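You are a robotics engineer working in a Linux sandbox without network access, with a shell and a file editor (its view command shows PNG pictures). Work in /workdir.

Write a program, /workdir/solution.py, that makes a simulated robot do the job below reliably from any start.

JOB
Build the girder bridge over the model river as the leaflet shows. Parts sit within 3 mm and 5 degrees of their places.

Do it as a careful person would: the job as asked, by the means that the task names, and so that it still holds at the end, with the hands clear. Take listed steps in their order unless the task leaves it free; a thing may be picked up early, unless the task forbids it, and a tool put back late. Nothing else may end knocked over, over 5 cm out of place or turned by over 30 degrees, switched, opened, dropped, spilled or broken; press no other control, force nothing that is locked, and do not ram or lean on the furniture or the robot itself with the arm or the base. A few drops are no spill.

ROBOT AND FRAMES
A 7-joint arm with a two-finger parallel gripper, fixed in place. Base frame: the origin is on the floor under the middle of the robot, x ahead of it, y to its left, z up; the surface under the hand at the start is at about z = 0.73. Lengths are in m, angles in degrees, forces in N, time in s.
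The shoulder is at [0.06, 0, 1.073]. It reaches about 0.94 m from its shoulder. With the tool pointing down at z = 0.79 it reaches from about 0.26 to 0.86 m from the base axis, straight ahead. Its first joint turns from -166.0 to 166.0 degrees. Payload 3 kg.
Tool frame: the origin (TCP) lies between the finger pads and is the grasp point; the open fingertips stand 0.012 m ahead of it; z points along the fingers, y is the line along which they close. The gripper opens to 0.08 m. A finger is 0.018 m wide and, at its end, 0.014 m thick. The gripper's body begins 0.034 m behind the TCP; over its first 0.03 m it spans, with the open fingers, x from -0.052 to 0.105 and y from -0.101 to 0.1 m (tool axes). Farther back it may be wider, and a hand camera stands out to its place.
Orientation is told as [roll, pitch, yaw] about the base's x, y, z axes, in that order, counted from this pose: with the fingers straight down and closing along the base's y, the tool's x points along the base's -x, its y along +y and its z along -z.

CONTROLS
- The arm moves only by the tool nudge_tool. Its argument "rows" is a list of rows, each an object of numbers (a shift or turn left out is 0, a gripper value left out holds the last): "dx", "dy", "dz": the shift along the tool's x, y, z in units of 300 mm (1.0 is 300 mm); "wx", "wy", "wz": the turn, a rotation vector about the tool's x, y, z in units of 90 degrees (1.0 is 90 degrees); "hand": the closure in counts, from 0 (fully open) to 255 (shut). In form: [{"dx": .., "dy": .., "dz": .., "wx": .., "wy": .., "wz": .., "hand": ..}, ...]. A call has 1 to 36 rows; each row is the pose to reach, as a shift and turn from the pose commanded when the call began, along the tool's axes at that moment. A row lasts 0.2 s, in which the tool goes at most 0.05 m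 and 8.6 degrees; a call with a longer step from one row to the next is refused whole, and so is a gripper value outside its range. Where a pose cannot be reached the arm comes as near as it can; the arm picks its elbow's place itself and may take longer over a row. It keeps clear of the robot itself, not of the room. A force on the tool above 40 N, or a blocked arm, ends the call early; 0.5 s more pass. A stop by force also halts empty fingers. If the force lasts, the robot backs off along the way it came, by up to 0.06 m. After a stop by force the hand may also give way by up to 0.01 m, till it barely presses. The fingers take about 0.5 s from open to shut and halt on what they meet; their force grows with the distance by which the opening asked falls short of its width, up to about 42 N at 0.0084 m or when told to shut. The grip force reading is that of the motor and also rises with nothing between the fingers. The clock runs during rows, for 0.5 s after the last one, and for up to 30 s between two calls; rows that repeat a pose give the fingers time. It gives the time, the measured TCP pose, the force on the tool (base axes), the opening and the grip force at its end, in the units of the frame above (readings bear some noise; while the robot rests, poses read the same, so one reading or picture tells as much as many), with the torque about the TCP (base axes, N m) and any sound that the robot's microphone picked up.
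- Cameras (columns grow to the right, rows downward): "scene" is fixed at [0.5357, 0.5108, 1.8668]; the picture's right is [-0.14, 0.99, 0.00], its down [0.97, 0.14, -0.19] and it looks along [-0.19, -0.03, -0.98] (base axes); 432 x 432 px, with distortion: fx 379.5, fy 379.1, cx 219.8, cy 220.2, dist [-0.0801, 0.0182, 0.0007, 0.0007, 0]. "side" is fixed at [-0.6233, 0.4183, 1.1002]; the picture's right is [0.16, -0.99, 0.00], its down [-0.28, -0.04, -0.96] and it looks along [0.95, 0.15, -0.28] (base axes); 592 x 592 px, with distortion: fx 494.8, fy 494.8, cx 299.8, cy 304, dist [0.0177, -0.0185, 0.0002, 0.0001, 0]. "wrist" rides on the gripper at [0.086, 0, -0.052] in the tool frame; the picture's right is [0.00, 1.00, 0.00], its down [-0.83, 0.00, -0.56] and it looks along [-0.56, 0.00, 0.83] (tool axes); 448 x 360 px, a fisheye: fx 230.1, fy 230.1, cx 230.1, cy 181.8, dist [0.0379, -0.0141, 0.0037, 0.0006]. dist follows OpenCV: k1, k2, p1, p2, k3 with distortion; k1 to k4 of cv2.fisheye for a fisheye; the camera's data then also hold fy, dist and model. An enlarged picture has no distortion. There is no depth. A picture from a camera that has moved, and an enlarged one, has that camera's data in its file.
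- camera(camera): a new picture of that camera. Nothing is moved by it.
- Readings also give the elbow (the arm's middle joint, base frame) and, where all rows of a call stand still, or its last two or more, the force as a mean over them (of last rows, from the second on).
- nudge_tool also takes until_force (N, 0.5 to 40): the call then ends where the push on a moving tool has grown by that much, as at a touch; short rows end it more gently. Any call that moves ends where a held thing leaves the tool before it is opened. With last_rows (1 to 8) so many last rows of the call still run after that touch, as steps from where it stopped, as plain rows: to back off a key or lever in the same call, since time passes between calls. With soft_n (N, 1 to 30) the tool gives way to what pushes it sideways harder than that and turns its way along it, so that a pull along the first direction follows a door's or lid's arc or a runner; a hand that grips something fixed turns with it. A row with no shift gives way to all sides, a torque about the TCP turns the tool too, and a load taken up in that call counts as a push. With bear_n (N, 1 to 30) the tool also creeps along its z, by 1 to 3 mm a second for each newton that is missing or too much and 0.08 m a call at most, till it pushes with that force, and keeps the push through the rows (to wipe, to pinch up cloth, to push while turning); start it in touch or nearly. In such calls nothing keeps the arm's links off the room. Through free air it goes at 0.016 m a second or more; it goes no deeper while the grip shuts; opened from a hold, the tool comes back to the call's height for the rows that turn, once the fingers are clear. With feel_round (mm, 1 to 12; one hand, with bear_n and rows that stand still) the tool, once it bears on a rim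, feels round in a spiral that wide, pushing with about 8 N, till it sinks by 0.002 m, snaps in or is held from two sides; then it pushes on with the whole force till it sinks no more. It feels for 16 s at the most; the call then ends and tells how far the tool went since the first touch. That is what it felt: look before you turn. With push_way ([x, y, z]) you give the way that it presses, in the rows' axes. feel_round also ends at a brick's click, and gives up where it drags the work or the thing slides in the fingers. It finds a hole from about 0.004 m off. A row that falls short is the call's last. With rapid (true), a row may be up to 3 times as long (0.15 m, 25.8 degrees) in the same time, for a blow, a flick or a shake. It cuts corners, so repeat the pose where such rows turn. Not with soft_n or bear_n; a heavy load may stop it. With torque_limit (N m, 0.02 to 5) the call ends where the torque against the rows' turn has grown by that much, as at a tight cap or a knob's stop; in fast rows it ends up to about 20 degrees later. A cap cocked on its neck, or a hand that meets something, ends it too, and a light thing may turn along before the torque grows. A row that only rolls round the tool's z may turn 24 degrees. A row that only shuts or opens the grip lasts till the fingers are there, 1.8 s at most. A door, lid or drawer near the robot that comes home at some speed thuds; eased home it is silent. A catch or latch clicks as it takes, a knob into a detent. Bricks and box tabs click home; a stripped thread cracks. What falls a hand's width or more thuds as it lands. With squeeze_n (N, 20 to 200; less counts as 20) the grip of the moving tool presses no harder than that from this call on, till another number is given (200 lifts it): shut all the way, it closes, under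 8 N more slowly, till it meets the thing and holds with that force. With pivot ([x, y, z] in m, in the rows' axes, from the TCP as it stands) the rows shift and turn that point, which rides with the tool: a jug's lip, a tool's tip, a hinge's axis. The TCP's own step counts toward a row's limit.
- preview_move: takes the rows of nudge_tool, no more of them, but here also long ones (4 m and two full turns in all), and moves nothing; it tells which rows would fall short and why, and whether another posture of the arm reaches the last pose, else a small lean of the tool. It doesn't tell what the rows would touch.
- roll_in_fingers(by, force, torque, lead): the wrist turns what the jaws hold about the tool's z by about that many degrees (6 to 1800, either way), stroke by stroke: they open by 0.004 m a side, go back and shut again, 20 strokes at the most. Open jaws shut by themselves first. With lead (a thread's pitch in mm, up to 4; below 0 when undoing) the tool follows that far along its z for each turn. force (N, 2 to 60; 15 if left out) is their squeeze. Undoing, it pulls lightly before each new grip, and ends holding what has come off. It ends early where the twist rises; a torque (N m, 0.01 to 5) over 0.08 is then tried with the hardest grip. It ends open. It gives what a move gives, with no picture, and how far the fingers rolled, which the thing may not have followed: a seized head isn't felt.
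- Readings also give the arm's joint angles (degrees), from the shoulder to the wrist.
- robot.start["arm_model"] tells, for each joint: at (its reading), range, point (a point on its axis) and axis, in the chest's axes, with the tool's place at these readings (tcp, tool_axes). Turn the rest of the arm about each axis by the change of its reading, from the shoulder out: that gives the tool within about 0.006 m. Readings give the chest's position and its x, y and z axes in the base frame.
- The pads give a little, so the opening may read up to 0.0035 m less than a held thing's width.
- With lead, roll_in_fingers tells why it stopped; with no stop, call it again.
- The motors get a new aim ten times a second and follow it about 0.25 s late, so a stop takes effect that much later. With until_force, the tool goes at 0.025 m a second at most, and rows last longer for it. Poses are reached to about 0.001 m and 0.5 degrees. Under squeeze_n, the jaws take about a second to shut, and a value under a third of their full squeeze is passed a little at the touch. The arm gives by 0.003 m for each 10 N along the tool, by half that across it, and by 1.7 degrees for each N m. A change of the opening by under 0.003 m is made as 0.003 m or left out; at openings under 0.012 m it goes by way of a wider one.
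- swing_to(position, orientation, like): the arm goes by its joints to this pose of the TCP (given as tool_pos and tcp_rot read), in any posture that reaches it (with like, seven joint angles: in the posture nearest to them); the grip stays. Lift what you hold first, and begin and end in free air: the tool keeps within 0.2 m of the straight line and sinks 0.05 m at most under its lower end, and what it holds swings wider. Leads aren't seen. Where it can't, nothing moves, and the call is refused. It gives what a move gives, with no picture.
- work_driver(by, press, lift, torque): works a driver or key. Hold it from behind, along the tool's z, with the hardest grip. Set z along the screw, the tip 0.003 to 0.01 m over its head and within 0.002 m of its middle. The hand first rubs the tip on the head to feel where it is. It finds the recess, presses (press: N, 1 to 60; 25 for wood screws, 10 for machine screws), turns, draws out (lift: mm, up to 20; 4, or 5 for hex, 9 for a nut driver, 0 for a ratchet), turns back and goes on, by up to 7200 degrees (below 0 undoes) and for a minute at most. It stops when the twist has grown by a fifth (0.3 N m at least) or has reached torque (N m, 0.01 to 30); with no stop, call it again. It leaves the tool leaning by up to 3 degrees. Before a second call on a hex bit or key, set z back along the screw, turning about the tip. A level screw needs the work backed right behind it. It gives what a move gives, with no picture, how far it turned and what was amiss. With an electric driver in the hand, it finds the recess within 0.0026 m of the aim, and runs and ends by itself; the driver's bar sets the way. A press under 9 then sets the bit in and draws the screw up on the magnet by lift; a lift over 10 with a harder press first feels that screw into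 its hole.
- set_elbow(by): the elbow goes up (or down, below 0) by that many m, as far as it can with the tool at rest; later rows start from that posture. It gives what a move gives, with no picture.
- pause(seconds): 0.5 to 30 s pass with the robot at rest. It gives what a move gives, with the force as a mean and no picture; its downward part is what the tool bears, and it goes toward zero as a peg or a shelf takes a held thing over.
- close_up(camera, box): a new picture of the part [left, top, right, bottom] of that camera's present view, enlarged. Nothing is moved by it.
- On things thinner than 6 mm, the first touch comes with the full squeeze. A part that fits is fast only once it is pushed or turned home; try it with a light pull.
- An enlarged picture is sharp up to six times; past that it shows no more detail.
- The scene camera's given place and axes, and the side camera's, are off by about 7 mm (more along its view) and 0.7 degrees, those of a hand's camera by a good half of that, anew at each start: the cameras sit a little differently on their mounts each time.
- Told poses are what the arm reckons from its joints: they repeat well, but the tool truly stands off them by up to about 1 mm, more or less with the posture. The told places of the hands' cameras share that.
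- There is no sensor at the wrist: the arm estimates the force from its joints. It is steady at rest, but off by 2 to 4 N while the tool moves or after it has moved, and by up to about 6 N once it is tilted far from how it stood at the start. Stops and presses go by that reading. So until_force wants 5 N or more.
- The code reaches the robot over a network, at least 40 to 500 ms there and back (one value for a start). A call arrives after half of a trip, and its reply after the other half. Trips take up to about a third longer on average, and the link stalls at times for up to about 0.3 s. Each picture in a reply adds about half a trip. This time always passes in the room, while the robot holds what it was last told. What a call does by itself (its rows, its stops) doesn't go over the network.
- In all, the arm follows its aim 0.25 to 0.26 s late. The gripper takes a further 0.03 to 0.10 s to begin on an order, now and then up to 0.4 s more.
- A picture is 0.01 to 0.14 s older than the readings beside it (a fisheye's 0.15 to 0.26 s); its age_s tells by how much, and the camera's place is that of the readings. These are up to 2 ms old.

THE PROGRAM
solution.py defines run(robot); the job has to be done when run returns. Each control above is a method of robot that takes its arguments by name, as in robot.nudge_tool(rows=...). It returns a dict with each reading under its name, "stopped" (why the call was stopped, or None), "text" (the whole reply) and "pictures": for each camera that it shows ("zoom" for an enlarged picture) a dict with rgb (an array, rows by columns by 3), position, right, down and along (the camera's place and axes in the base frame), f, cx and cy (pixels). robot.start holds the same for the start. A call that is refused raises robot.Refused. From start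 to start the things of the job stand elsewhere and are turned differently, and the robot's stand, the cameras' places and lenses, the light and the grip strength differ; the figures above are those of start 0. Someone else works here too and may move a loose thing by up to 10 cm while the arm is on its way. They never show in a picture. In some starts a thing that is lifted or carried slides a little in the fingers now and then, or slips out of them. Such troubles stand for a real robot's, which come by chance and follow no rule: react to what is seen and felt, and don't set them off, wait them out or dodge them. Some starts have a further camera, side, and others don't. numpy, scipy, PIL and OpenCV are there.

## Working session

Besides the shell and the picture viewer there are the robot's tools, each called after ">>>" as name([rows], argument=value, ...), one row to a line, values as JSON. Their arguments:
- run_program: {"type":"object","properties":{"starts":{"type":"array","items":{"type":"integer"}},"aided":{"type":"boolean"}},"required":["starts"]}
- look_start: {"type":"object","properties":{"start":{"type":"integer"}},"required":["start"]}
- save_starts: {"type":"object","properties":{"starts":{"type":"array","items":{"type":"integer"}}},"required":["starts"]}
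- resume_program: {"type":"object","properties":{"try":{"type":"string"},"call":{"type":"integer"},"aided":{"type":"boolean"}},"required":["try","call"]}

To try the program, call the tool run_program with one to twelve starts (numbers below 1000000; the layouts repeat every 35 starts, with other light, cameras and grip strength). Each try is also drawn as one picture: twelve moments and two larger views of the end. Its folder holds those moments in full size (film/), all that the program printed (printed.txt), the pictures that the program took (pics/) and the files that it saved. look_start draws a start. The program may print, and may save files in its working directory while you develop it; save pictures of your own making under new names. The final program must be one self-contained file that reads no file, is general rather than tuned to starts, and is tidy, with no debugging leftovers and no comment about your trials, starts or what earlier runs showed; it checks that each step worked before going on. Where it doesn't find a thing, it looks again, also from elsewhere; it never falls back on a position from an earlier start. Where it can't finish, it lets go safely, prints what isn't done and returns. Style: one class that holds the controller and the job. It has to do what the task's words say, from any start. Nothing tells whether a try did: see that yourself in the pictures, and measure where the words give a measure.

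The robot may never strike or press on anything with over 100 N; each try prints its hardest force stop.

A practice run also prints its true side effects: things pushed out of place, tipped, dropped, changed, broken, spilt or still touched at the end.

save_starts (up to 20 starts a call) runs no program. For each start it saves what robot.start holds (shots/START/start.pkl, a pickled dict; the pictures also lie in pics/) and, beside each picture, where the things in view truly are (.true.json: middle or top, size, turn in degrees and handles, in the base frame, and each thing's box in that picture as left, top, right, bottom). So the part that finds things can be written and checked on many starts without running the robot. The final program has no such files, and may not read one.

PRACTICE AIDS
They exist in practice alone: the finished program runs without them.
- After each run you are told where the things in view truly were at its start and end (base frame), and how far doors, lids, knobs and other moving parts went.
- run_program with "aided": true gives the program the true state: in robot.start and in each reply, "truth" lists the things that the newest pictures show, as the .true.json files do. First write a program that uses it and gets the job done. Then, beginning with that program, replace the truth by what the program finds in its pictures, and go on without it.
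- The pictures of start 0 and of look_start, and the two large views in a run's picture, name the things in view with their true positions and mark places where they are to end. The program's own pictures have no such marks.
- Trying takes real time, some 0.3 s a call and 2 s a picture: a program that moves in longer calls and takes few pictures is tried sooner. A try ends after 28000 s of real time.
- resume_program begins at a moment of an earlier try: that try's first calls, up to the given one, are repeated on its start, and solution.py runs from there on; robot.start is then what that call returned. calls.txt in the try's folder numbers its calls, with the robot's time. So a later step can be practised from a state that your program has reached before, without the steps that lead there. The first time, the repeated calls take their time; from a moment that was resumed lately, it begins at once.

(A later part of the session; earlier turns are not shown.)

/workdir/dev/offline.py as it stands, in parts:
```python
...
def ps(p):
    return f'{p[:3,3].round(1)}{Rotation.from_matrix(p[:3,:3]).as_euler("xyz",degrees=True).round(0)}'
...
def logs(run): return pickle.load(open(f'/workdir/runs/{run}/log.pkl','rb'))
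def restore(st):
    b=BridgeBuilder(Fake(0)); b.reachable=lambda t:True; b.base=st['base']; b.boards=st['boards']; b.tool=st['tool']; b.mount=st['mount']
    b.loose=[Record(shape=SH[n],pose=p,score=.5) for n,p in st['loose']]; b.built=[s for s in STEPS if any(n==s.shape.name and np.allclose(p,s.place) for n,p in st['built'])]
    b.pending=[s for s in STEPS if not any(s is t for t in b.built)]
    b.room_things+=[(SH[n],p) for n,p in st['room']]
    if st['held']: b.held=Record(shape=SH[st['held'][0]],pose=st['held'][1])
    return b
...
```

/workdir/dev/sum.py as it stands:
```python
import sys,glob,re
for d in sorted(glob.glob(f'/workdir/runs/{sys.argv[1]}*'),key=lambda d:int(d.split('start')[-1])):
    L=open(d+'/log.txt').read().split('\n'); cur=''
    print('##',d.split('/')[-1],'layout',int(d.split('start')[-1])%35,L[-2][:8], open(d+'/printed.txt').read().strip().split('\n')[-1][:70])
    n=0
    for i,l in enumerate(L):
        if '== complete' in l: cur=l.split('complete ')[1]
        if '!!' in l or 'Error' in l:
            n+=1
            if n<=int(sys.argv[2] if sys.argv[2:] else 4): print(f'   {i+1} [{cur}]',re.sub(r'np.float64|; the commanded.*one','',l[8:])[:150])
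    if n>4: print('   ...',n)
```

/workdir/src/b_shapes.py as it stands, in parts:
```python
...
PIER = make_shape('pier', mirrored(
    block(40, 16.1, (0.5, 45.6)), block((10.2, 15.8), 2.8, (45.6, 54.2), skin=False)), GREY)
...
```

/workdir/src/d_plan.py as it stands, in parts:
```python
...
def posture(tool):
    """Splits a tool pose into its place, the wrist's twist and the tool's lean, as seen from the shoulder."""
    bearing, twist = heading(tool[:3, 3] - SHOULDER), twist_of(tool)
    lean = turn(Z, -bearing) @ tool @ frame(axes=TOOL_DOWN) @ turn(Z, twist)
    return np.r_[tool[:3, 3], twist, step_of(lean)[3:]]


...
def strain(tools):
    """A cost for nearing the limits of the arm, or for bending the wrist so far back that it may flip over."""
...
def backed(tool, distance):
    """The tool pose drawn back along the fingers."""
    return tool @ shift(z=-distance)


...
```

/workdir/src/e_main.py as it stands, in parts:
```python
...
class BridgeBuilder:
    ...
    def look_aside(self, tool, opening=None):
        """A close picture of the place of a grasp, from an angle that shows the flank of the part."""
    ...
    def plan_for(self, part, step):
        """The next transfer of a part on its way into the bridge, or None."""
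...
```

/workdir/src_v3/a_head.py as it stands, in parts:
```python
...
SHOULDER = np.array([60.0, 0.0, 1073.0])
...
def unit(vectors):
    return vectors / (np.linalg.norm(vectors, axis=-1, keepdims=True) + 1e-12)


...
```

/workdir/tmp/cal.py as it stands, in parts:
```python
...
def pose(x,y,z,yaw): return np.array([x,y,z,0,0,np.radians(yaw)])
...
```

```bash
cd /workdir; python dev/sum.py 023; cat dev/L.sh; grep -n "" runs/023_start196/log.txt | sed -n 30,130p | cut -c1-230
```

```text
## 023_start175 layout 0 [ 1851]  The bridge is built.
## 023_start189 layout 14 [ 1635]  The bridge is built.
   320 [cross beam 9] !! pick the fingers did not close on the cross beam []
## 023_start194 layout 19 [ 2283]  The bridge is built.
   111 [cap 2] !! go the cap has slipped from the fingers []
   459 [railing 11] !! go the railing has slipped from the fingers []
   518 [railing 12] !! pick the fingers met something beside the railing []
   538 [railing 12] !! pick the fingers did not close on the railing []
## 023_start196 layout 21 [  743]  Not built in: pier, cap, cap, girder, girder, cross beam, cross beam, 
   128 [pier 1] !! go the pier has slipped from the fingers []
   143 [pier 1] !! go the arm fell short of its aim []
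   158 [pier 1] !! go the arm fell short of its aim []
   172 [pier 1] !! rescan the camera cannot be brought to look there []
   ... 15
## 023_start202 layout 27 [ 1593]  The bridge is built.
## 023_start209 layout 34 [ 4726]  The bridge is built.
   101 [pier 1] !! pick the fingers met something beside the pier []
   927 [track 10] !! go the track has slipped from the fingers []
#!/bin/bash
# L.sh run from,to : compact log
sed -n "$2p" runs/$1/log.txt | sed 's/ creep.*//; s/ e \[[^]]*\]//; s/ q3 [-0-9]*//; s/the force on the tool c.*/touch/' | cut -c9-170 | awk '/ pic /{printf "<%s>",$3; next} {print}'
30:[  120]   loose cap [516.5 166.1 739.4][4.5 -0.1 168.3] 0.55
31:[  120]   loose track [591 300.3 739.2][-0.1 -0.3 137.9] 0.64
32:[  120]   loose pier [617.7 111 744.5][85.6 0 60.5] 0.59
33:[  120]   loose railing [634.6 349 739.2][-0.1 -0.2 -42.3] 0.78
34:[  120]   loose cap [105.4 770.7 737.6][-0.1 -2.9 150.5] 0.39
35:[  120]   loose railing [196.6 786.7 739.5][-0.4 0.1 -44.2] 0.68
36:[  120]   fixed leaflet [570.4 619.7 734.1][59.7 0.9 -41.8]
37:[  120]   fixed wall [785.9 92.2 729.5][0 0 -135.1]
38:[  120]   fixed board [144.6 733.7 729.7][-0.1 0 -44.1]
39:[  120]   fixed board [584.6 294 729.6][0 0 -42.1]
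40:[  120] == complete pier 0
41:[  162]   plan 1.86 grasp [0 0 37.6][-175 0 0] open 46.2 direct
42:[  175]   #30 nudge 24 [] t=62.5 [60.7 656.1 882.6] [-20.7, 1.1, 157.6] e [-0.1 0.5 -0.4 0.1 -0.1 0.1] F [-1 1 -1] w 46.0 q [29 19 114 -44 24 -33] 
43:[  180]   #31 nudge 6 [] t=64.2 [-39.3 722.2 850.7] [-27.5, 6.0, 176.9] e [0.2 -0.5 -1.1 0.1 -0.1 0.1] F [-1 0 -1] w 46.0 q [42 16 99 -57 22 -36] 
44:[  181]   #32 pic 11 creep [-1 0.4 -0.5 0 -0.1 0]
45:[  186]   #33 nudge 8 [] t=66.5 [-34.8 762.1 829.6] [0.1, 6.3, 177.0] e [-0.3 0 -1.1 0.4 0.1 -0.1] F [-2 0 0] w 46.0 q [63 27 61 -34 65 -65] 
46:[  187]   #34 pic 12 creep [0.1 0.3 0.2 0.1 -0.1 -0.1]
47:[  188]   locate pier 1.0 [1.5 1 -1.2 -0.3 -0.5 0.2] [-24 757.4 737.1][-5.8 -6.4 -2.9] m=0.62/0.32 n=391
48:[  190]   #35 nudge 2 [] t=67.7 [-32.5 762.8 818.1] [0.7, 6.4, 177.1] e [-0.3 0.1 -0.9 0.4 -0.2 -0.1] F [0 0 0] w 46.0 q [64 27 59 -34 65 -65] 
49:[  197]   #36 nudge 5 ['until'] t=70.1 [-26.8 762.8 774.4] [1.0, 6.8, 177.1] e [0.2 -0.8 -1.5 0.2 0 -0.1] F [-2 -2 -1] w 46.0 q [69 26 56 -34 63 -66] 
50:[  202]   #37 nudge 2 ['squee'] t=71.3 [-27.2 762.6 775.3] [1.1, 6.9, 177.1] e [-0.1 -0.6 -2.5 0.1 0.1 -0.1] F [-2 -1 3] w 32.0 q [69 26 56 -34 64 -66] 
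51:[  209]   #38 nudge 4 [] t=72.6 [-26.7 762.9 795.7] [1.1, 6.8, 177.1] e [0.3 -0.5 -0.8 0.1 0 -0.1] F [-1 0 -2] w 32.0 q [67 26 58 -34 64 -66] 
52:[  230]   #39 nudge 23 [] t=77.8 [486.6 488.9 815.2] [-0.2, 0.0, 45.1] e [-0.7 0 0.1 0.1 -0.2 -0.3] F [-1 0 -2] w 32.0 q [38 5 104 -5 38 7] 
53:[  232]   #40 pic 13 creep [0.6 -0.5 0.2 -0.1 0.2 0.1]
54:[  232]   hold [0.2 0 -0.9 0 -0.1 -0.2] m=0.68/0.27 n=313
55:[  232]   base [-0.1 0.4 0.3 0 -0.1 0] m=0.67
56:[  239]   #41 nudge 2 ['until'] t=79.7 [486.1 490.1 796] [0.1, 0.4, 44.8] e [-1.1 0.6 0.5 -0.1 -0.2 -0.3] F [-1 0 -1] w 32.0 q [40 5 103 -5 37 7] 
57:[  241]   #42 pic 14 creep [-0.2 -0.1 0.1 0 0.1 0]
58:[  241]   hold [-0.1 0 0 0.1 0 0] m=0.70/0.30 n=328
59:[  241]   base [-0.3 -0.2 0 0 0 0] m=0.65
60:[  247]   #43 nudge 2 [] t=81.2 [486.3 488.4 794.4] [0.1, 0.5, 44.8] e [-0.6 -0.1 0.7 -0.1 0 -0.3] F [-2 0 -1] w 32.0 q [40 5 103 -5 37 7] 
61:[  251]   #44 nudge 2 ['until'] t=82.2 [486.2 489.4 784.9] [0.1, 0.6, 44.7] e [-0.8 0 -0.1 -0.1 0.3 -0.2] F [0 1 1] w 32.0 q [42 5 103 -5 37 8] 
62:[  255]   #45 nudge 2 [] t=83.4 [486.1 489.3 784.9] [0.1, 0.0, 44.7] e [-0.6 0 -0.1 -0.1 -0.3 -0.2] F [-2 0 1] w 52.0 q [41 5 103 -5 36 8] 
63:[  259]   #46 nudge 5 [] t=85.0 [486.4 489.7 839.9] [0.0, 0.6, 44.7] e [-0.1 0.1 -0.1 0 -0.3 -0.2] F [-1 0 0] w 52.0 q [35 6 104 -5 42 7] 
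64:[  261]   #47 pic 15 creep [0 0.2 0 0 -0.1 0]
65:[  265]   #48 nudge 8 [] t=87.2 [459.7 518.8 859.9] [-27.6, 0.7, 44.3] e [-0.9 0.1 -0.1 -0.4 -0.2 0.3] F [-2 1 -1] w 52.0 q [38 -9 96 -26 57 30] 
66:[  267]   #49 pic 16 creep [0 -0.2 -0.2 0 0.1 -0.1]
67:[  267]   base [0.3 0.2 0.2 0.1 0.1 0.1] m=0.65
68:[  267]   misfit pier 0.29 [-0.7 0.2 0.5 0.2 0.5 0] [487.3 489.5 746.4][0.2 0.4 -135] m=0.64/0.28 n=335
69:[  267] == complete pier 1
70:[  276]   plan 16.64 grasp [0 18.2 23][-90 0 130] open 59.1 berth
71:[  286]   #51 nudge 16 [] t=94.1 [615.8 174 841.4] [-35.0, 50.0, 55.4] e [-2 0 0.2 -0.1 -0.3 -0.2] F [-3 1 -3] w 59.2 q [42 -20 102 -41 72 -16] 
72:[  287]   #52 pic 17 creep [0.4 0.3 0.6 0.1 -0.1 0]
73:[  292]   #53 nudge 8 [] t=96.4 [653 139.2 822.4] [-7.1, 49.9, 55.0] e [-2.2 0 0.5 -0.1 -0.1 -0.2] F [-3 1 -1] w 59.2 q [55 -15 76 -20 89 -30] 
74:[  294]   #54 pic 18 creep [-0.2 -0.2 -0.1 0 0.1 0]
75:[  294]   locate pier 1.0 [-1.3 1.3 0.3 1.9 0.1 -0.3] [617.2 109.8 745.9][87.5 0.2 60.6] m=0.73/0.27 n=255
76:[  301]   plan 15.91 grasp [28 13.4 23][-90 0 135] open 59.1 berth
77:[  306]   #56 nudge 8 [] t=101.1 [634.8 190.9 833.5] [-28.2, 44.8, 60.4] e [-2 0 -0.1 -0.1 -0.3 0] F [-3 2 -3] w 59.2 q [44 -18 98 -37 68 -19] 
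78:[  307]   #57 pic 19 creep [0.2 0.2 0.3 -0.1 -0.1 0.1]
79:[  311]   #58 nudge 8 [] t=103.3 [669.5 157 819.8] [-0.2, 45.1, 60.8] e [-1.7 0.1 0.1 0.1 -0.2 -0.3] F [-2 0 -1] w 59.2 q [57 -13 70 -16 90 -34] 
80:[  313]   #59 pic 20 creep [-0.2 -0.2 -0.2 0 0.1 0]
81:[  313]   locate pier 1.0 [-0.2 0.8 -0.3 1.3 -0.2 -0.5] [616.8 109.8 747.9][91.2 0.5 60.5] m=0.72/0.29 n=280
82:[  315]   #60 nudge 2 [] t=104.6 [665.8 150.6 791.7] [-0.2, 45.1, 60.2] e [-1.7 0.1 0.5 -0.1 -0.3 -0.1] F [-3 1 -2] w 59.2 q [59 -13 71 -16 87 -33] 
83:[  320]   #61 nudge 5 ['until'] t=107.0 [650.1 123.5 759.9] [-0.2, 45.1, 60.2] e [-2.2 0.5 0.6 -0.2 -0.3 0.1] F [-3 0 -1] w 59.2 q [58 -13 78 -17 81 -32] 
84:[  326]   #62 nudge 2 ['squee'] t=108.6 [650.4 123.3 760.1] [-0.2, 45.0, 60.4] e [-2 0.2 0.5 -0.1 -0.4 0] F [-1 1 0] w 46.0 q [58 -13 79 -17 80 -32] 
85:[  331]   #63 nudge 4 [] t=110.0 [650.7 123.3 782.6] [-0.2, 45.3, 60.5] e [-1.6 -0.2 0.2 0 -0.1 -0.1] F [-2 1 -3] w 46.0 q [55 -13 80 -18 82 -33] 
86:[  331] == set_down 1
87:[  348]   #64 nudge 20 [] t=114.5 [557.2 245.2 843.8] [-0.3, -45.1, 138.2] e [0.5 -0.7 0.7 0.2 -0.2 -0.2] F [-1 1 -1] w 46.0 q [37 25 108 25 66 -138] 
88:[  349]   #65 pic 21 creep [-0.6 0.4 -0.6 0.1 -0.1 0.1]
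89:[  350]   hold [0.3 -0.1 0.2 -0.3 -0.4 -0.7] m=0.76/0.21 n=225
90:[  355]   #66 nudge 3 ['until'] t=116.4 [557.7 244.8 823.5] [0.5, -44.6, 137.1] e [0.6 -0.9 1 0 -0.2 -0.2] F [-1 1 0] w 46.0 q [39 24 107 24 64 -137] 
91:[  361]   #67 nudge 2 ['until'] t=118.0 [558.1 244.7 805.9] [0.4, -44.7, 136.7] e [-0.8 -1.3 -0.6 0 -0.4 0] F [-2 1 2] w 46.0 q [42 24 107 24 62 -138] stopped in row 2: the force on the tool changed by as much as was aske
92:[  364]   #68 nudge 2 [] t=119.2 [558.1 244.6 805.9] [0.4, -44.7, 136.7] e [0 0.1 0 0 0 0] F [-2 1 1] w 66.0 q [42 24 107 24 62 -138] 
93:[  367]   #69 nudge 5 [] t=120.8 [586.3 218.4 845] [0.5, -44.7, 136.7] e [0 0.3 0 -0.1 0 0] F [-2 1 2] w 66.0 q [40 24 102 22 69 -137] 
94:[  367] == complete pier 1
95:[  369]   plan 7.02 grasp [0 0 40.6][180 40 0] open 46.2 berth
96:[  379]   #71 nudge 24 [] t=127.1 [570.5 289.3 839.8] [-10.0, 36.6, 61.8] e [0.3 0.3 -0.2 0.5 0 0.1] F [-2 0 -2] w 46.0 q [41 -5 93 -21 76 -18] 
97:[  385]   #72 nudge 14 [] t=130.5 [562 327.5 837] [-27.5, 38.2, 48.0] e [0.2 0.1 -0.3 0.2 -0.2 0.1] F [-2 0 -2] w 46.0 q [47 -8 86 -26 83 -4] 
98:[  386]   #73 pic 22 creep [0.6 -0.4 0.4 0 0.1 -0.1]
99:[  390]   #74 nudge 9 [] t=132.9 [588.3 297.8 819.3] [0.1, 50.4, 47.6] e [0.6 0 0 0.1 0 0.1] F [-3 1 -1] w 46.0 q [67 -5 50 -8 112 -15] 
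100:[  391]   #75 pic 23 creep [0.2 -0.1 0.1 0 0.1 0]
101:[  392]   locate pier 1.0 [1 -0.4 -0.7 -0.3 0.3 0] [532.3 236.5 779.3][-52.3 -89.7 -80.3] m=0.66/0.21 n=257
102:[  394]   #76 nudge 2 [] t=134.2 [582.3 292.9 807.3] [0.1, 50.0, 47.7] e [0.1 0.7 0.1 0.2 0 -0.1] F [-2 0 -1] w 46.0 q [65 -4 56 -8 108 -14] 
103:[  398]   #77 nudge 5 ['until'] t=136.5 [560.1 266.6 778.2] [-0.7, 50.0, 46.6] e [-0.4 -0.2 0.2 0.3 0.1 0.3] F [-2 2 1] w 46.0 q [60 -4 71 -8 98 -13] 
104:[  402]   #78 nudge 2 ['squee'] t=137.7 [559.7 266.9 778.3] [-0.7, 50.0, 46.5] e [-0.3 0.3 0.2 0.3 0.1 0.4] F [-2 2 0] w 32.0 q [59 -4 71 -8 98 -13] 
105:[  406]   #79 nudge 4 [] t=139.1 [559.6 266.6 800.7] [-0.7, 49.9, 46.6] e [0.2 0.2 0.1 0.3 0 0.3] F [-2 2 -1] w 32.0 q [57 -6 72 -7 99 -14] 
106:[  406] == set_down 1
107:[  422]   #80 nudge 24 [] t=144.4 [23.1 711 820.3] [-0.1, -39.9, -179.0] e [0.4 0.8 2.7 -0.2 0.4 0] F [-1 -1 -3] w 32.0 q [64 45 82 -1 53 -101] 
108:[  425]   #81 nudge 2 [] t=145.4 [23.7 708.9 808.4] [-0.1, -39.9, -179.0] e [0.4 1.7 2.9 -0.2 0.5 -0.1] F [-2 0 -1] w 32.0 q [64 45 82 -1 52 -102] 
109:[  429]   #82 set_e 0 ['by'] t=146.8 [23.7 709.4 808.4] [-0.1, -40.1, -179.0] e [0 0 0 0 0 0] F [-3 -1 -2] w 32.0 q [54 17 81 32 57 -118] 
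110:[  430]   #83 pic 24 creep [-1 0.5 -0.4 0 -0.1 0.1]
111:[  430]   hold [0.7 0 -0.6 -0.7 -0.5 -0.3] m=0.88/0.17 n=132
112:[  433]   #84 nudge 2 ['until'] t=148.2 [24.2 710.3 795.2] [-0.5, -39.2, -179.6] e [0.9 0.2 0 0.1 0.1 0] F [-2 1 0] w 32.0 q [55 17 81 32 55 -118] 
113:[  438]   #85 nudge 2 ['until'] t=149.8 [23.5 710.9 778.9] [-0.5, -39.3, -179.6] e [-1.2 -0.3 -2.4 0.2 0.1 0.1] F [-2 0 2] w 32.0 q [57 17 80 31 54 -118] stopped in row 2: the force on the tool changed by as much as was aske
114:[  441]   #86 nudge 2 [] t=151.0 [23 710.1 778.9] [-0.5, -39.3, -179.6] e [-0.4 0.8 0.3 0 0 0] F [-2 1 2] w 52.0 q [57 17 80 31 54 -119] 
115:[  443]   #87 nudge 5 [] t=152.5 [58.6 710.9 821.5] [-0.5, -39.3, -179.6] e [-0.2 0.6 0.1 0 0 0] F [-2 2 0] w 52.0 q [53 17 80 30 58 -118] 
116:[  443] == complete pier 1
117:[  444]   plan 0.18 grasp [0 0 37.6][180 0 0] open 46.2 direct
118:[  448]   #89 nudge 11 [] t=155.4 [25.4 671.3 850.8] [-27.9, -0.2, -179.1] e [-0.2 0.1 -0.2 -0.1 -0.3 0] F [0 -1 0] w 46.0 q [34 -5 118 19 1 -103] 
119:[  449]   #90 pic 25 creep [0.3 0 -0.3 -0.1 0 0]
120:[  452]   #91 nudge 8 [] t=157.7 [25 711.7 830.9] [0.0, 0.3, -179.3] e [-0.5 -0.2 -0.2 -0.2 -0.1 -0.1] F [-1 -1 0] w 46.0 q [47 -12 86 11 48 -94] 
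121:[  453]   #92 pic 26 creep [-0.1 0.3 0 0.1 0 0]
122:[  454]   locate pier 1.0 [-1.3 -0.2 -0.1 -0.1 0.3 -0.2] [23.4 710.9 738.7][0 0.3 0.6] m=0.66/0.36 n=393
123:[  456]   #93 nudge 2 [] t=158.9 [24.5 710.5 820.9] [-0.1, 0.2, -179.3] e [0 0.4 -0.7 -0.1 0 -0.2] F [-1 0 1] w 46.0 q [48 -13 86 13 48 -95] 
124:[  460]   #94 nudge 5 ['until'] t=161.3 [23.7 711.1 774.8] [-0.1, 0.3, -179.3] e [-0.3 0.5 0 0 0.1 -0.4] F [-1 -1 1] w 46.0 q [53 -11 84 13 44 -95] 
125:[  464]   #95 nudge 2 ['squee'] t=162.5 [23.7 711 774.6] [-0.1, 0.2, -179.6] e [-0.3 0.6 0.2 0 0 -0.1] F [0 -1 1] w 32.0 q [53 -11 84 13 44 -94] 
126:[  467]   #96 nudge 4 [] t=163.8 [23.5 710.8 796.5] [0.2, -0.1, -179.6] e [-0.5 0.8 0.3 -0.3 -0.3 -0.1] F [0 -1 -2] w 32.0 q [50 -11 85 12 46 -94] 
127:[  472]   #97 nudge 23 [] t=165.6 [107.1 686.8 820.4] [-0.1, -0.4, 147.9] e [129.7 238.2 -7.3 -0.6 -0.2 -103] F [-1 0 0] w 0.0 q [45 -18 93 19 45 -73] stopped in row 7: the held thing left the tool; the commanded pose is 
128:[  472] !! go the pier has slipped from the fingers []
129:[  472] == recover 1
130:[  475]   #98 nudge 5 [] t=167.2 [106.5 686.7 911.4] [-0.1, -0.4, 147.9] e [-0.2 0.2 0.1 0 0 0] F [-2 -1 1] w 0.0 q [36 -19 93 14 53 -70] 
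```

```bash
cd /workdir; grep -n "" runs/023_start196/log.txt | sed -n 131,175p | cut -c1-420
```

```text
131:[  475] == rescan 1
132:[  481]   #100 nudge 13 [] t=170.8 [104.5 646.2 994.3] [0.0, -1.1, 86.2] e [0.2 -0.1 -0.1 -0.2 -0.2 -0.1] F [-1 0 -1] w 80.0 q [24 -34 102 16 58 -10] 
133:[  484]   #101 set_e 0 ['by'] t=171.9 [104.4 646.3 994.4] [0.0, -1.0, 86.2] e [0 0 0 0 0 0] F [-1 0 -1] w 80.0 q [22 -23 102 10 57 -6] 
134:[  485]   #102 pic 27 creep [0.6 -0.2 0.3 -0.1 0.1 0]
135:[  492]   #104 nudge 18 [] t=176.3 [46 681.4 989.8] [0.4, 21.2, -173.9] e [0.2 -0.7 0.5 -0.3 0.1 0.1] F [-1 0 0] w 80.0 q [28 -11 93 -18 61 -81] 
136:[  493]   #105 pic 28 creep [-0.5 0.1 -0.6 0.1 -0.1 0]
137:[  504]   loose pier [66.9 713.5 755.3][79.4 1.9 175.9] 0.51
138:[  504]   ?? UNKNOWN cap [0.107, 0.771, 0.746] 60.0 0
139:[  504] == complete pier 1
140:[  521]   plan 11.60 grasp [-28 9.9 23][90 0 60] open 59.1 berth
141:[  529]   #107 nudge 24 [] t=191.7 [121.9 731.8 882.9] [22.4, 21.2, 80.6] e [48.9 3.8 -1.5 12.2 -13.4 -36.9] F [-1 -1 0] w 59.2 q [75 -7 25 28 102 2] 
142:[  531]   #108 nudge 11 [] t=192.6 [121.5 731.3 882.4] [22.3, 21.8, 79.5] e [99.3 -57.4 19.7 28.1 -38.3 -90.7] F [-2 1 0] w 59.2 q [73 0 28 22 100 3] 
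143:[  531] !! go the arm fell short of its aim []
144:[  531] == recover 1
145:[  533]   #109 nudge 2 [] t=193.8 [121.6 731.4 882.1] [22.3, 21.8, 79.5] e [99.1 -57.1 19.7 28.1 -38.3 -90.7] F [-2 1 0] w 66.0 q [74 0 26 22 101 4] 
146:[  535]   #110 nudge 3 [] t=194.9 [138 725.5 929.7] [22.3, 21.7, 79.4] e [107.7 -83.5 33.7 28 -38.4 -90.7] F [-3 0 -2] w 66.0 q [71 2 26 20 105 4] 
147:[  538]   #111 nudge 4 [] t=196.8 [122.8 580.3 958.9] [22.3, 21.6, 79.5] e [-85.1 -203.4 24.4 28 -38.4 -90.8] F [-2 -1 1] w 66.0 q [26 4 99 20 78 -6] 
148:[  538] == rescan 1
149:[  542]   #113 nudge 9 [] t=199.3 [66.4 673.1 993.8] [0.0, -0.6, 89.4] e [162.8 -163.8 131.8 11.7 -68.6 -74.9] F [-1 -2 0] w 80.0 q [25 1 95 -1 59 0] 
150:[  543]   #114 pic 29 creep [0.6 -0.3 0.2 -0.2 0.1 0]
151:[  551]   #116 nudge 18 [] t=203.6 [6.2 703.3 989.2] [0.2, 20.9, -170.5] e [68.8 258.2 196.8 87.7 24.2 -46.4] F [-1 0 -1] w 80.0 q [33 10 85 -29 66 -77] 
152:[  552]   #117 pic 30 creep [-0.2 0.2 0 0.2 -0.1 0]
153:[  564]   loose cap [106.4 771 738.3][-0.3 0.3 150.3] 0.28
154:[  564] == complete pier 1
155:[  585]   plan 11.52 grasp [-28 9.9 23][90 0 60] open 59.1 berth
156:[  597]   #119 nudge 24 [] t=219.4 [100.7 738.1 891.2] [21.2, 17.2, 88.6] e [97.1 -123.3 36.7 44.6 -56.5 -134.5] F [-2 0 0] w 59.2 q [74 8 26 12 99 -3] 
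157:[  600]   #120 nudge 12 [] t=220.2 [101.6 737.9 890.3] [21.5, 17.7, 87.6] e [11.1 -147.4 8.7 -39 51.8 120.5] F [-2 0 -1] w 59.2 q [74 8 25 12 100 -2] 
158:[  600] !! go the arm fell short of its aim []
159:[  600] == recover 1
160:[  603]   #121 nudge 2 [] t=221.3 [101.5 737.8 890.3] [21.5, 17.7, 87.7] e [11 -147.4 8.7 -39 51.8 120.4] F [-2 0 -1] w 66.0 q [74 8 25 12 100 -2] 
161:[  605]   #122 nudge 3 [] t=222.5 [114.4 733.1 929.4] [21.5, 17.5, 87.6] e [-5.7 -170.8 13.8 -38.8 51.6 120.5] F [-2 0 -1] w 66.0 q [72 13 23 8 104 -1] 
162:[  608]   #123 nudge 4 [] t=223.5 [113.8 720.2 932.9] [21.5, 17.8, 87.7] e [-162.4 -163 -12.4 -39.1 51.9 120.4] F [-1 0 -1] w 66.0 q [81 8 6 12 112 0] 
163:[  608] == rescan 1
164:[  609]   #124 preview would fall short: row 1 (row 1: joint 4 at its end (1 is at the shoulder); short by 0.09 m and 28.0 degrees; another posture of the arm reaches the last pose)
165:[  609]   #125 preview would fall short: row 1 (row 1: joint 4 at its end (1 is at the shoulder); short by 0.099 m and 37.0 degrees; another posture of the arm reaches the last pose)
166:[  610]   #126 preview would fall short: row 1 (row 1: joint 4 at its end (1 is at the shoulder); short by 0.078 m and 44.0 degrees; another posture of the arm reaches the last pose)
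167:[  610]   #127 preview would fall short: row 1, 2 (row 1: joint 4 at its end (1 is at the shoulder); short by 0.052 m and 30.0 degrees; another posture of the arm reaches the last pose)
168:[  610]   #128 preview would fall short: row 1, 2 (row 1: joint 4 at its end (1 is at the shoulder); short by 0.031 m and 32.0 degrees; another posture of the arm reaches the last pose)
169:[  611]   #129 preview would fall short: row 1 (row 1: joint 4 at its end (1 is at the shoulder); short by 0.122 m and 37.0 degrees; another posture of the arm reaches the last pose)
170:[  612]   #130 preview would fall short: row 1, 2 (row 1: joint 4 at its end (1 is at the shoulder); short by 0.024 m and 43.0 degrees; another posture of the arm reaches the last pose)
171:[  613]   #131 preview would fall short: row 1 (row 1: joint 4 at its end (1 is at the shoulder); short by 0.138 m and 46.0 degrees; another posture of the arm reaches the last pose)
172:[  613] !! rescan the camera cannot be brought to look there []
173:[  613] == recover 1
174:[  615]   #132 nudge 2 [] t=225.1 [113.7 720.2 932.8] [21.4, 17.8, 87.7] e [-162.4 -163 -12.3 -39.1 52 120.4] F [-1 -1 -1] w 72.8 q [81 8 6 12 112 0] 
175:[  617]   #133 nudge 1 [] t=225.8 [113.7 720.2 932.8] [21.4, 17.8, 87.7] e [-162.4 -163 -12.3 -39.1 52 120.4] F [-1 -1 -1] w 72.8 q [81 8 6 12 112 0] 
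```

View /workdir/runs/023_start196/film.png

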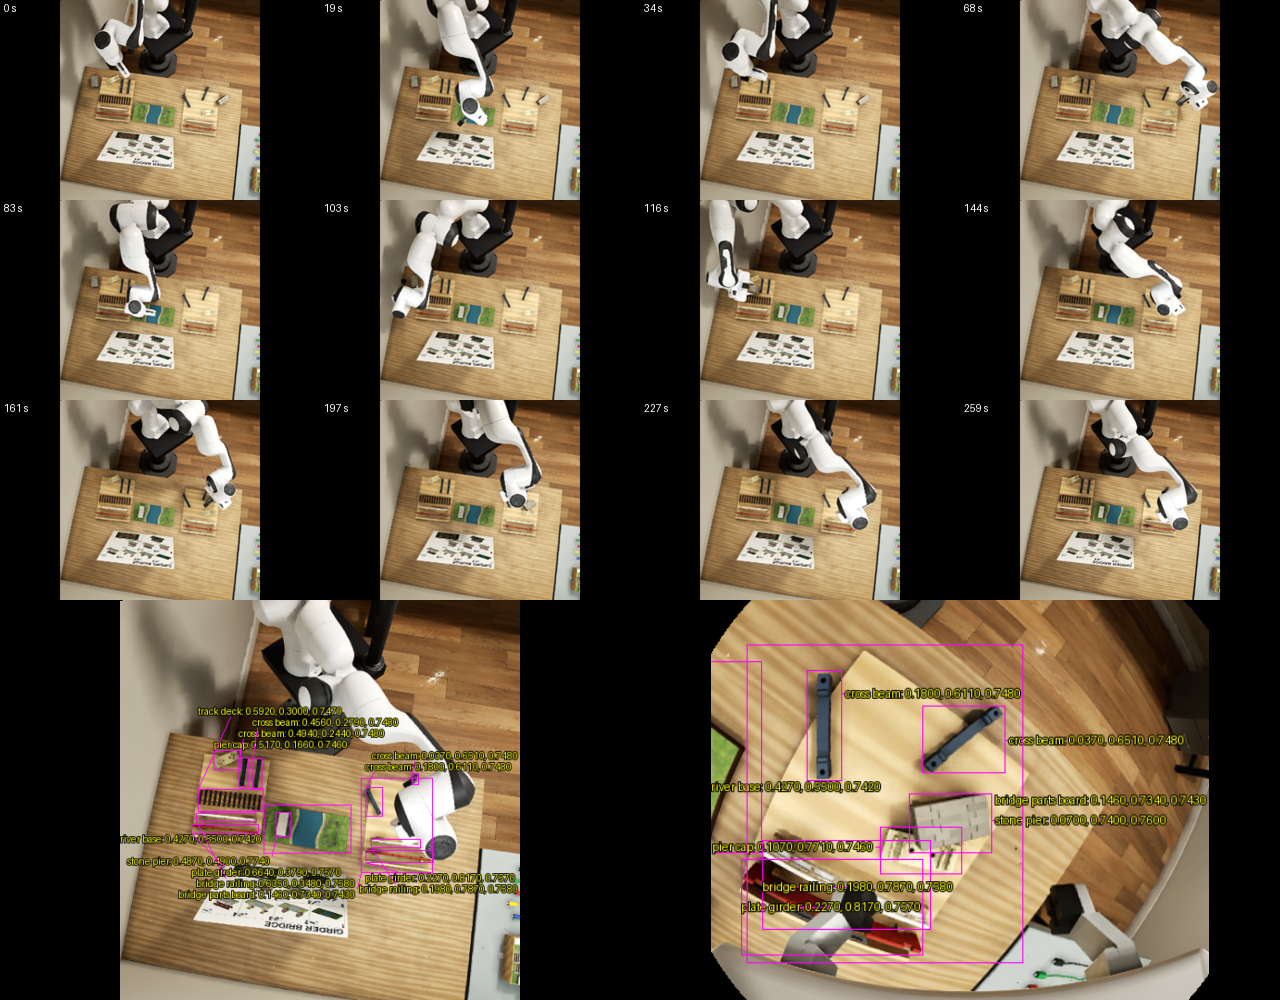

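```bash
cd /workdir; grep -rn "swing_to" --include=*.py . | head; grep -l swing runs/*/log.txt | head; ls runs | tr '\n' ' '; sed -n 1,200p runs/023_start196/calls.txt | sed -n 104,126p | cut -c1-200
```

```text
./dev/explib.py:29:        r=s.take(s.r.swing_to(position=[float(v) for v in p],orientation=[float(v) for v in e],**kw)); s.cp=np.array(p,float); s.cR=R.copy(); return r
./runs/008_start47/solution.py:29:        r=s.take(s.r.swing_to(position=[float(v) for v in p],orientation=[float(v) for v in e],**kw)); s.cp=np.array(p,float); s.cR=R.copy(); return r
./runs/008_start66/solution.py:29:        r=s.take(s.r.swing_to(position=[float(v) for v in p],orientation=[float(v) for v in e],**kw)); s.cp=np.array(p,float); s.cR=R.copy(); return r
./runs/008_start51/solution.py:29:        r=s.take(s.r.swing_to(position=[float(v) for v in p],orientation=[float(v) for v in e],**kw)); s.cp=np.array(p,float); s.cR=R.copy(); return r
./runs/008_start35/solution.py:29:        r=s.take(s.r.swing_to(position=[float(v) for v in p],orientation=[float(v) for v in e],**kw)); s.cp=np.array(p,float); s.cR=R.copy(); return r
./runs/019_start143/solution.py:407:                r = robot.swing_to(position=[float(v) for v in pos], orientation=[0, 0, az + 45], like=[az, 0, 0, 120, 0, 55, -45]); say('SWING ' + name, r); return
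./runs/005_start1/solution.py:29:        r=s.take(s.r.swing_to(position=[float(v) for v in p],orientation=[float(v) for v in e],**kw)); s.cp=np.array(p,float); s.cR=R.copy(); return r
./runs/008_start43/solution.py:29:        r=s.take(s.r.swing_to(position=[float(v) for v in p],orientation=[float(v) for v in e],**kw)); s.cp=np.array(p,float); s.cR=R.copy(); return r
./runs/020_start143/solution.py:422:            r = robot.swing_to(position=[float(0.06 + 0.5 * np.cos(np.radians(az))), float(0.5 * np.sin(np.radians(az))), 1.05], orientation=[0, 0, az + 45 + 40 * bool(like)], **({'like': like} if like else {})); say('SWING ', r)
./runs/008_start57/solution.py:29:        r=s.take(s.r.swing_to(position=[float(v) for v in p],orientation=[float(v) for v in e],**kw)); s.cp=np.array(p,float); s.cR=R.copy(); return r
003_start1 004_start1 005_start1 006_start1 007_start3 008_start35 008_start37 008_start38 008_start43 008_start47 008_start48 008_start49 008_start51 008_start56 008_start57 008_start61 008_start66 009_start1 010_start1 011_start1 012_start1 012_start6 013_start0 013_start10 013_start11 013_start12 013_start13 013_start2 013_start4 013_start5 013_start7 013_start9 014_start101 014_start72 014_start73 014_start74 014_start77 014_start78 014_start79 014_start80 014_start81 014_start82 014_start84 014_start91 015_start108 015_start109 015_start112 015_start114 015_start116 015_start119 016_start109 016_start116 016_start119 017_start124 017_start126 017_start131 017_start132 017_start136 017_start140 017_start143 018_start143 019_start143 020_start143 021_start126 021_start136 021_start140 021_start143 021_start167 021_start174 022_start175 022_start189 022_start194 022_start196 022_start202 022_start209 023_start175 023_start189 023_start194 023_start196 023_start202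 023_start209 104 176.3 s nudge_tool
105 176.3 s close_up
106 187.0 s preview_move
107 191.7 s nudge_tool
108 192.6 s nudge_tool
109 193.8 s nudge_tool
110 194.9 s nudge_tool
111 196.8 s nudge_tool
112 196.9 s preview_move
113 199.3 s nudge_tool
114 199.3 s close_up
115 199.5 s preview_move
116 203.6 s nudge_tool
117 203.7 s close_up
118 215.0 s preview_move
119 219.4 s nudge_tool
120 220.2 s nudge_tool
121 221.3 s nudge_tool
122 222.5 s nudge_tool
123 223.5 s nudge_tool
124 223.6 s preview_move
125 223.6 s preview_move
126 223.7 s preview_move
```

```bash
cd /workdir; cat runs/019_start143/printed.txt | cut -c1-400 | head -30; echo; cat runs/020_start143/printed.txt | cut -c1-400 | head -30; sed -n 400,430p runs/020_start143/solution.py | cut -c1-260
```

```text
start 181.8 [0.543, 0.0723, 0.7722] [-1.4, -9.8, 52.2] [-15.8, 43.1, 29.8, 108.6, 149.1, -27.7, -199.7] row 1
up 183.3 [0.5407, 0.0717, 0.8457] [-1.7, -10.4, 52.2] [-18.6, 34.0, 31.5, 110.2, 159.7, -32.7, -208.6] row 4 (row 4: joint 6, 7 at its end (1 is at the shoulder); short by 0.027 m and 1.0 degre
refused here it found no way there; nothing moved
refused home it found no way there; nothing moved
up 184.3 [0.5398, 0.0722, 0.8527] [-2.1, -10.6, 52.3] [-19.1, 32.9, 32.0, 110.8, 159.8, -32.8, -208.5] row 1 (row 1: joint 6, 7 at its end (1 is at the shoulder); short by 0.018 m and 0.0 degre
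refused here it found no way there; nothing moved
refused home it found no way there; nothing moved
up 185.4 [0.5392, 0.0721, 0.8595] [-2.6, -10.9, 52.3] [-19.6, 31.8, 32.6, 111.5, 159.9, -32.8, -208.4] row 1 (row 1: joint 6, 7 at its end (1 is at the shoulder); short by 0.018 m and 0.0 degre
refused here it found no way there; nothing moved
refused home it found no way there; nothing moved

start 181.8 [0.543, 0.0723, 0.7722] [-1.4, -9.8, 52.2] [-15.8, 43.1, 29.8, 108.6, 149.1, -27.7, -199.7] row 1
(np.float64(0.41081762876601363), np.float64(0.1541796520435452))
step0 185.0 [0.6433, 0.0696, 0.8757] [-23.8, -29.3, 60.0] [-8.5, 25.8, 21.3, 115.8, 136.0, -4.4, -182.9] None
step0 188.0 [0.691, 0.1053, 1.0336] [-48.3, -47.5, 83.3] [-4.0, 9.1, 14.9, 121.1, 131.5, 17.5, -176.7] None
step0 191.0 [0.6615, 0.1561, 1.2064] [-82.9, -57.9, 126.3] [-4.8, -8.1, 13.5, 127.5, 123.5, 41.9, -163.8] None
step0 192.7 [0.6241, 0.1742, 1.2727] [-96.7, -57.7, 146.5] [-8.2, -15.7, 14.9, 130.3, 120.0, 53.5, -157.2] None
step1 195.7 [0.5853, 0.2062, 1.2129] [-38.0, -62.0, 107.0] [-8.1, -16.0, 17.1, 130.3, 85.4, 54.1, -123.8] None
step1 198.7 [0.5587, 0.1958, 1.1616] [-5.0, -41.2, 78.3] [-11.6, -16.5, 22.6, 129.7, 53.3, 54.7, -93.3] None
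step1 201.8 [0.5513, 0.1638, 1.1365] [-6.0, -16.3, 66.6] [-18.3, -18.0, 31.8, 129.4, 23.6, 53.3, -64.5] None
step1 203.2 [0.5566, 0.1533, 1.1346] [-10.4, -10.4, 63.4] [-21.3, -18.4, 35.5, 129.4, 14.6, 51.8, -55.9] None
SWING  204.3 [0.5381, 0.1478, 1.0492] [0.2, 0.1, 62.0] [-13.1, -7.5, 29.5, 129.5, 4.5, 57.4, -48.2] None
SWING  206.9 [0.5379, 0.1476, 1.0499] [0.0, 0.0, 102.1] [50.0, -7.9, -32.0, 129.6, -5.0, 57.2, -81.2] None
def FK(m, q):
    pose = shift(z=SHOULDER[2])
    for point, axis, angle in zip(m['point'], m['axis'], np.subtract(q, m['at'])):
        at = frame(np.multiply(point, 1000)); pose = pose @ at @ turn(axis, angle) @ inv(at)
    return pose @ frame(np.multiply(m['tcp'], 1000), Rotation.from_matrix(np.transpose(m['tool_axes'])).as_matrix())
def run(robot):
    r = robot.start; say('start', r); m = r['arm_model']; print(gap(FK(m, r['joint angles']), T(r)))
    for k in range(8):
        q = np.array(r['joint angles'])
        if abs(q[4]) < 40 and q[5] > 20: break
        az = heading(T(r)[:3, 3] - SHOULDER)
        goal = np.array([az, -15, 0, 130, 0, 50, -45.])
        if q[5] < 30: goal[[4, 6]] = 0.8 * q[[4, 6]]
        n = int(abs(goal - q).sum() / 7) + 1
        fix = inv(FK(m, q)) @ T(r)
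        poses = [FK(m, q + (goal - q) * s) @ fix for s in np.linspace(0, 1, n + 1)[1:]]
        for i in range(0, n, 12):
            r = robot.nudge_tool(rows=rows_of(T(r), poses[i:i + 12])); say(f'step{k}', r)
            if gap(T(r), poses[i:i + 12][-1])[0] > 10: break
    az = heading(T(r)[:3, 3] - SHOULDER)
    for like in (None, [az, 0., 0., 120., 0., 55., -45.]):
        try:
            r = robot.swing_to(position=[float(0.06 + 0.5 * np.cos(np.radians(az))), float(0.5 * np.sin(np.radians(az))), 1.05], orientation=[0, 0, az + 45 + 40 * bool(like)], **({'like': like} if like else {})); say('SWING ', r)
        except robot.Refused as e: print('refused', e)
```

```bash
cd /workdir; cat > tmp/r1.py <<'EOF'
import sys; sys.path.insert(0,'/workdir/dev')
from offline import *
P,F=logs('023_start196')
b=restore(P[28]['state']); b.opening=80; b.joints=np.zeros(7)
part=[p for p in b.loose if p.shape is PIER][0]
plan=b.plan_for(part,b.pending[0]); print(plan.cost,ps(plan.grasp))
tool=part.pose@plan.grasp; print(ps(tool),strain(tool),strain(backed(tool,55)),posture(tool).round())
def stretch(t):
    way=t[:3,2]; fl=t[:3,3]-207*way-SHOULDER; side=unit(np.cross(Z,fl)); return np.linalg.norm(fl-88*unit(np.cross(way,side)))
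def go(poses,opening=None):
    for p in poses: print(posture(p).round(),round(float(strain(p)),1),round(stretch(p)))
b.go=go; b.photograph=lambda box:None
b.look_aside(tool,59)
EOF
python tmp/r1.py
```

```text
11.596456128852736 [-28.    9.9  23. ][90.  0. 60.]
[ 95.9 732.3 770.2][ 161.  -57. -167.] 0.8026108191832282 0.6559374622032419 [ 96. 732. 770.  85.  58.  -8.   0.]
[ 45. 681. 991. -95. -21.  -1.   0.] 0.0 603
[ 45. 681. 991. -95. -21.  -1.   0.] 0.0 603
[ 50. 685. 984. -88. -18.  -0.   0.] 0.0 609
[ 55. 688. 977. -82. -15.   1.   0.] 0.0 615
[ 59. 691. 971. -76. -13.   2.  -0.] 0.0 621
[ 64. 694. 964. -69. -10.   3.  -0.] 0.0 628
[ 69. 697. 958. -63.  -7.   5.   0.] 0.0 634
[ 73. 700. 951. -56.  -4.   6.   0.] 0.0 641
[ 78. 704. 945. -50.  -1.   7.   0.] 0.0 648
[ 82. 707. 938. -44.   1.   8.   0.] 0.0 655
[ 87. 710. 931. -37.   4.   9.  -0.] 0.0 662
[ 92. 713. 925. -31.   7.  11.  -0.] 0.0 670
[ 96. 716. 918. -24.  10.  12.  -0.] 0.0 678
[101. 719. 912. -18.  13.  13.  -0.] 0.0 685
[106. 723. 905. -12.  15.  14.  -0.] 0.7 694
[110. 726. 899.  -5.  18.  16.  -0.] 1.4 702
[115. 729. 892.   1.  21.  17.  -0.] inf 710
[120. 732. 885.   8.  24.  18.   0.] inf 719
[124. 735. 879.  14.  27.  19.   0.] inf 728
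[129. 738. 872.  20.  29.  20.  -0.] inf 737
[133. 742. 866.  27.  32.  22.   0.] inf 747
[138. 745. 859.  33.  35.  23.  -0.] inf 757
[143. 748. 853.  40.  38.  24.  -0.] inf 767
[147. 751. 846.  46.  41.  25.  -0.] inf 777
[152. 754. 839.  52.  44.  26.  -0.] inf 787
[157. 758. 833.  59.  46.  28.  -0.] inf 798
[161. 761. 826.  65.  49.  29.   0.] inf 809
[161. 761. 826.  65.  49.  29.   0.] inf 809
```

```bash
cd /workdir; grep -n "==\|!!\|plan\|loose\|UNKNOWN" runs/023_start209/log.txt | sed -n 14,200p | cut -c1-150
```

```text
39:[  134] == complete pier 0
40:[  173]   plan 0.41 grasp [0 0 37.6][180 0 180] open 46.2 direct
67:[  279] == complete pier 1
68:[  287]   plan 11.07 grasp [-28 8.1 23][90 0 0] open 59.1 clear
78:[  323] == set_down 1
84:[  352] == rescan 1
92:[  393] == complete pier 1
93:[  436]   plan 10.86 grasp [-28 8.1 23][90 0 0] open 59.1 clear
101:[  456] !! pick the fingers met something beside the pier []
102:[  456] == recover 1
105:[  464] == rescan 1
113:[  500]   loose pier [276.9 659.6 755.1][89.5 -0.1 -140.1] 0.65
114:[  500] == complete pier 1
115:[  542]   plan 10.88 grasp [-28 8.1 23][90 0 0] open 59.1 clear
125:[  573] == set_down 1
131:[  604] == rescan 1
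139:[  652] == complete pier 1
140:[  719]   plan 11.15 grasp [28 8.1 23][-90 0 180] open 59.1 clear
151:[  775] == set_down 1
157:[  806] == rescan 1
166:[  860] == complete pier 1
167:[  913]   plan 11.15 grasp [28 8.1 23][-90 0 180] open 59.1 clear
178:[  952] == set_down 1
184:[  974] == rescan 1
193:[ 1020] == complete pier 1
194:[ 1064]   plan 11.17 grasp [28 8.1 23][-90 0 180] open 59.1 clear
205:[ 1096] == set_down 1
212:[ 1128] == rescan 1
221:[ 1182] == complete pier 1
222:[ 1238]   plan 11.15 grasp [28 8.1 23][-90 0 180] open 59.1 clear
233:[ 1279] == set_down 1
239:[ 1305] == rescan 1
249:[ 1361] == complete pier 1
250:[ 1407]   plan 11.15 grasp [28 8.1 23][-90 0 180] open 59.1 clear
261:[ 1442] == set_down 1
267:[ 1459] == rescan 1
276:[ 1506] == complete pier 1
277:[ 1566]   plan 11.16 grasp [28 8.1 23][-90 0 180] open 59.1 clear
288:[ 1613] == set_down 1
294:[ 1639] == rescan 1
303:[ 1691] == complete pier 1
304:[ 1757]   plan 11.18 grasp [28 8.1 23][-90 0 180] open 59.1 clear
315:[ 1807] == set_down 1
321:[ 1833] == rescan 1
330:[ 1887] == complete pier 1
331:[ 1957]   plan 11.17 grasp [28 8.1 23][-90 0 180] open 59.1 clear
342:[ 2005] == set_down 1
348:[ 2031] == rescan 1
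357:[ 2078] == complete pier 1
358:[ 2122]   plan 11.15 grasp [28 8.1 23][-90 0 180] open 59.1 clear
370:[ 2157] == set_down 1
376:[ 2176] == rescan 1
386:[ 2225] == complete pier 1
387:[ 2268]   plan 11.15 grasp [28 8.1 23][-90 0 180] open 59.1 clear
398:[ 2322] == set_down 1
404:[ 2360] == rescan 1
414:[ 2416] == complete pier 1
415:[ 2474]   plan 11.15 grasp [28 8.1 23][-90 0 180] open 59.1 clear
426:[ 2524] == set_down 1
432:[ 2550] == rescan 1
441:[ 2599] == complete pier 1
442:[ 2653]   plan 11.15 grasp [28 8.1 23][-90 0 180] open 59.1 clear
453:[ 2695] == set_down 1
459:[ 2717] == rescan 1
468:[ 2760] == complete pier 1
469:[ 2804]   plan 11.17 grasp [28 8.1 23][-90 0 180] open 59.1 clear
480:[ 2858] == set_down 1
486:[ 2891] == rescan 1
495:[ 2946] == complete pier 1
496:[ 3014]   plan 11.18 grasp [28 8.1 23][-90 0 180] open 59.1 clear
507:[ 3064] == set_down 1
513:[ 3087] == rescan 1
522:[ 3132] == complete pier 1
523:[ 3178]   plan 11.16 grasp [28 8.1 23][-90 0 180] open 59.1 clear
535:[ 3228] == set_down 1
541:[ 3247] == rescan 1
550:[ 3290] == complete pier 1
551:[ 3329]   plan 11.18 grasp [28 8.1 23][-90 0 180] open 59.1 clear
563:[ 3369] == set_down 1
569:[ 3387] == rescan 1
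579:[ 3435] == complete pier 1
580:[ 3482]   plan 11.16 grasp [28 8.1 23][-90 0 180] open 59.1 clear
591:[ 3518] == set_down 1
597:[ 3550] == rescan 1
603:[ 3603] == complete pier 1
604:[ 3626]   plan 17.92 grasp [0 13.5 23][90 0 -30] open 59.1 berth
615:[ 3655] == set_down 1
624:[ 3682] == complete pier 1
625:[ 3684]   plan 9.01 grasp [0 0 40.6][-175 40 0] open 46.2 berth
635:[ 3707] == set_down 1
645:[ 3744] == complete pier 1
646:[ 3744]   plan 0.12 grasp [0 0 37.6][180 0 0] open 46.2 direct
674:[ 3813] == complete cap 2
675:[ 3814]   plan 0.17 grasp [0 0 13.5][180 0 180] open 52.0 direct
702:[ 3878] == complete cap 3
703:[ 3880]   plan 0.32 grasp [0 0 13.5][180 0 0] open 52.0 direct
730:[ 3939] == complete girder 4
731:[ 3941]   plan 1.74 grasp [14 0 32.4][180 20 0] open 20.0 direct
759:[ 4014] == complete girder 5
760:[ 4018]   plan 1.39 grasp [0 0 32.9][180 -30 0] open 20.0 direct
787:[ 4095] == complete cross beam 6
788:[ 4097]   plan 0.83 grasp [0 0 13.5][180 0 0] open 26.0 direct
816:[ 4161] == complete cross beam 7
817:[ 4165]   plan 4.89 grasp [0 0 21][-175 0 -180] open 26.0 direct
852:[ 4233] == complete cross beam 8
853:[ 4236]   plan 0.59 grasp [0 0 13.5][180 0 180] open 26.0 direct
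859:[ 4249]   plan 0.05 grasp [0 0 13.5][180 0 180] open 26.0 direct
886:[ 4311] == complete cross beam 9
887:[ 4314]   plan 0.08 grasp [0 0 13.5][180 0 0] open 26.0 direct
915:[ 4382] == complete track 10
916:[ 4386]   plan 2.84 grasp [0 0 17.1][180 0 180] open 72.0 direct
927:[ 4413] !! go the track has slipped from the fingers []
928:[ 4413] == recover 10
930:[ 4416] == rescan 10
936:[ 4440]   loose track [790.2 184.9 734.5][-0.2 -2.4 128] 0.74
937:[ 4440] == complete track 10
938:[ 4449]   plan 2.41 grasp [0 0 17.1][180 0 180] open 72.0 direct
965:[ 4517] == complete railing 11
966:[ 4521]   plan 1.30 grasp [42 0 30][180 0 0] open 19.0 direct
995:[ 4606] == complete railing 12
996:[ 4611]   plan 1.64 grasp [42 0 30][180 0 0] open 19.0 direct
```

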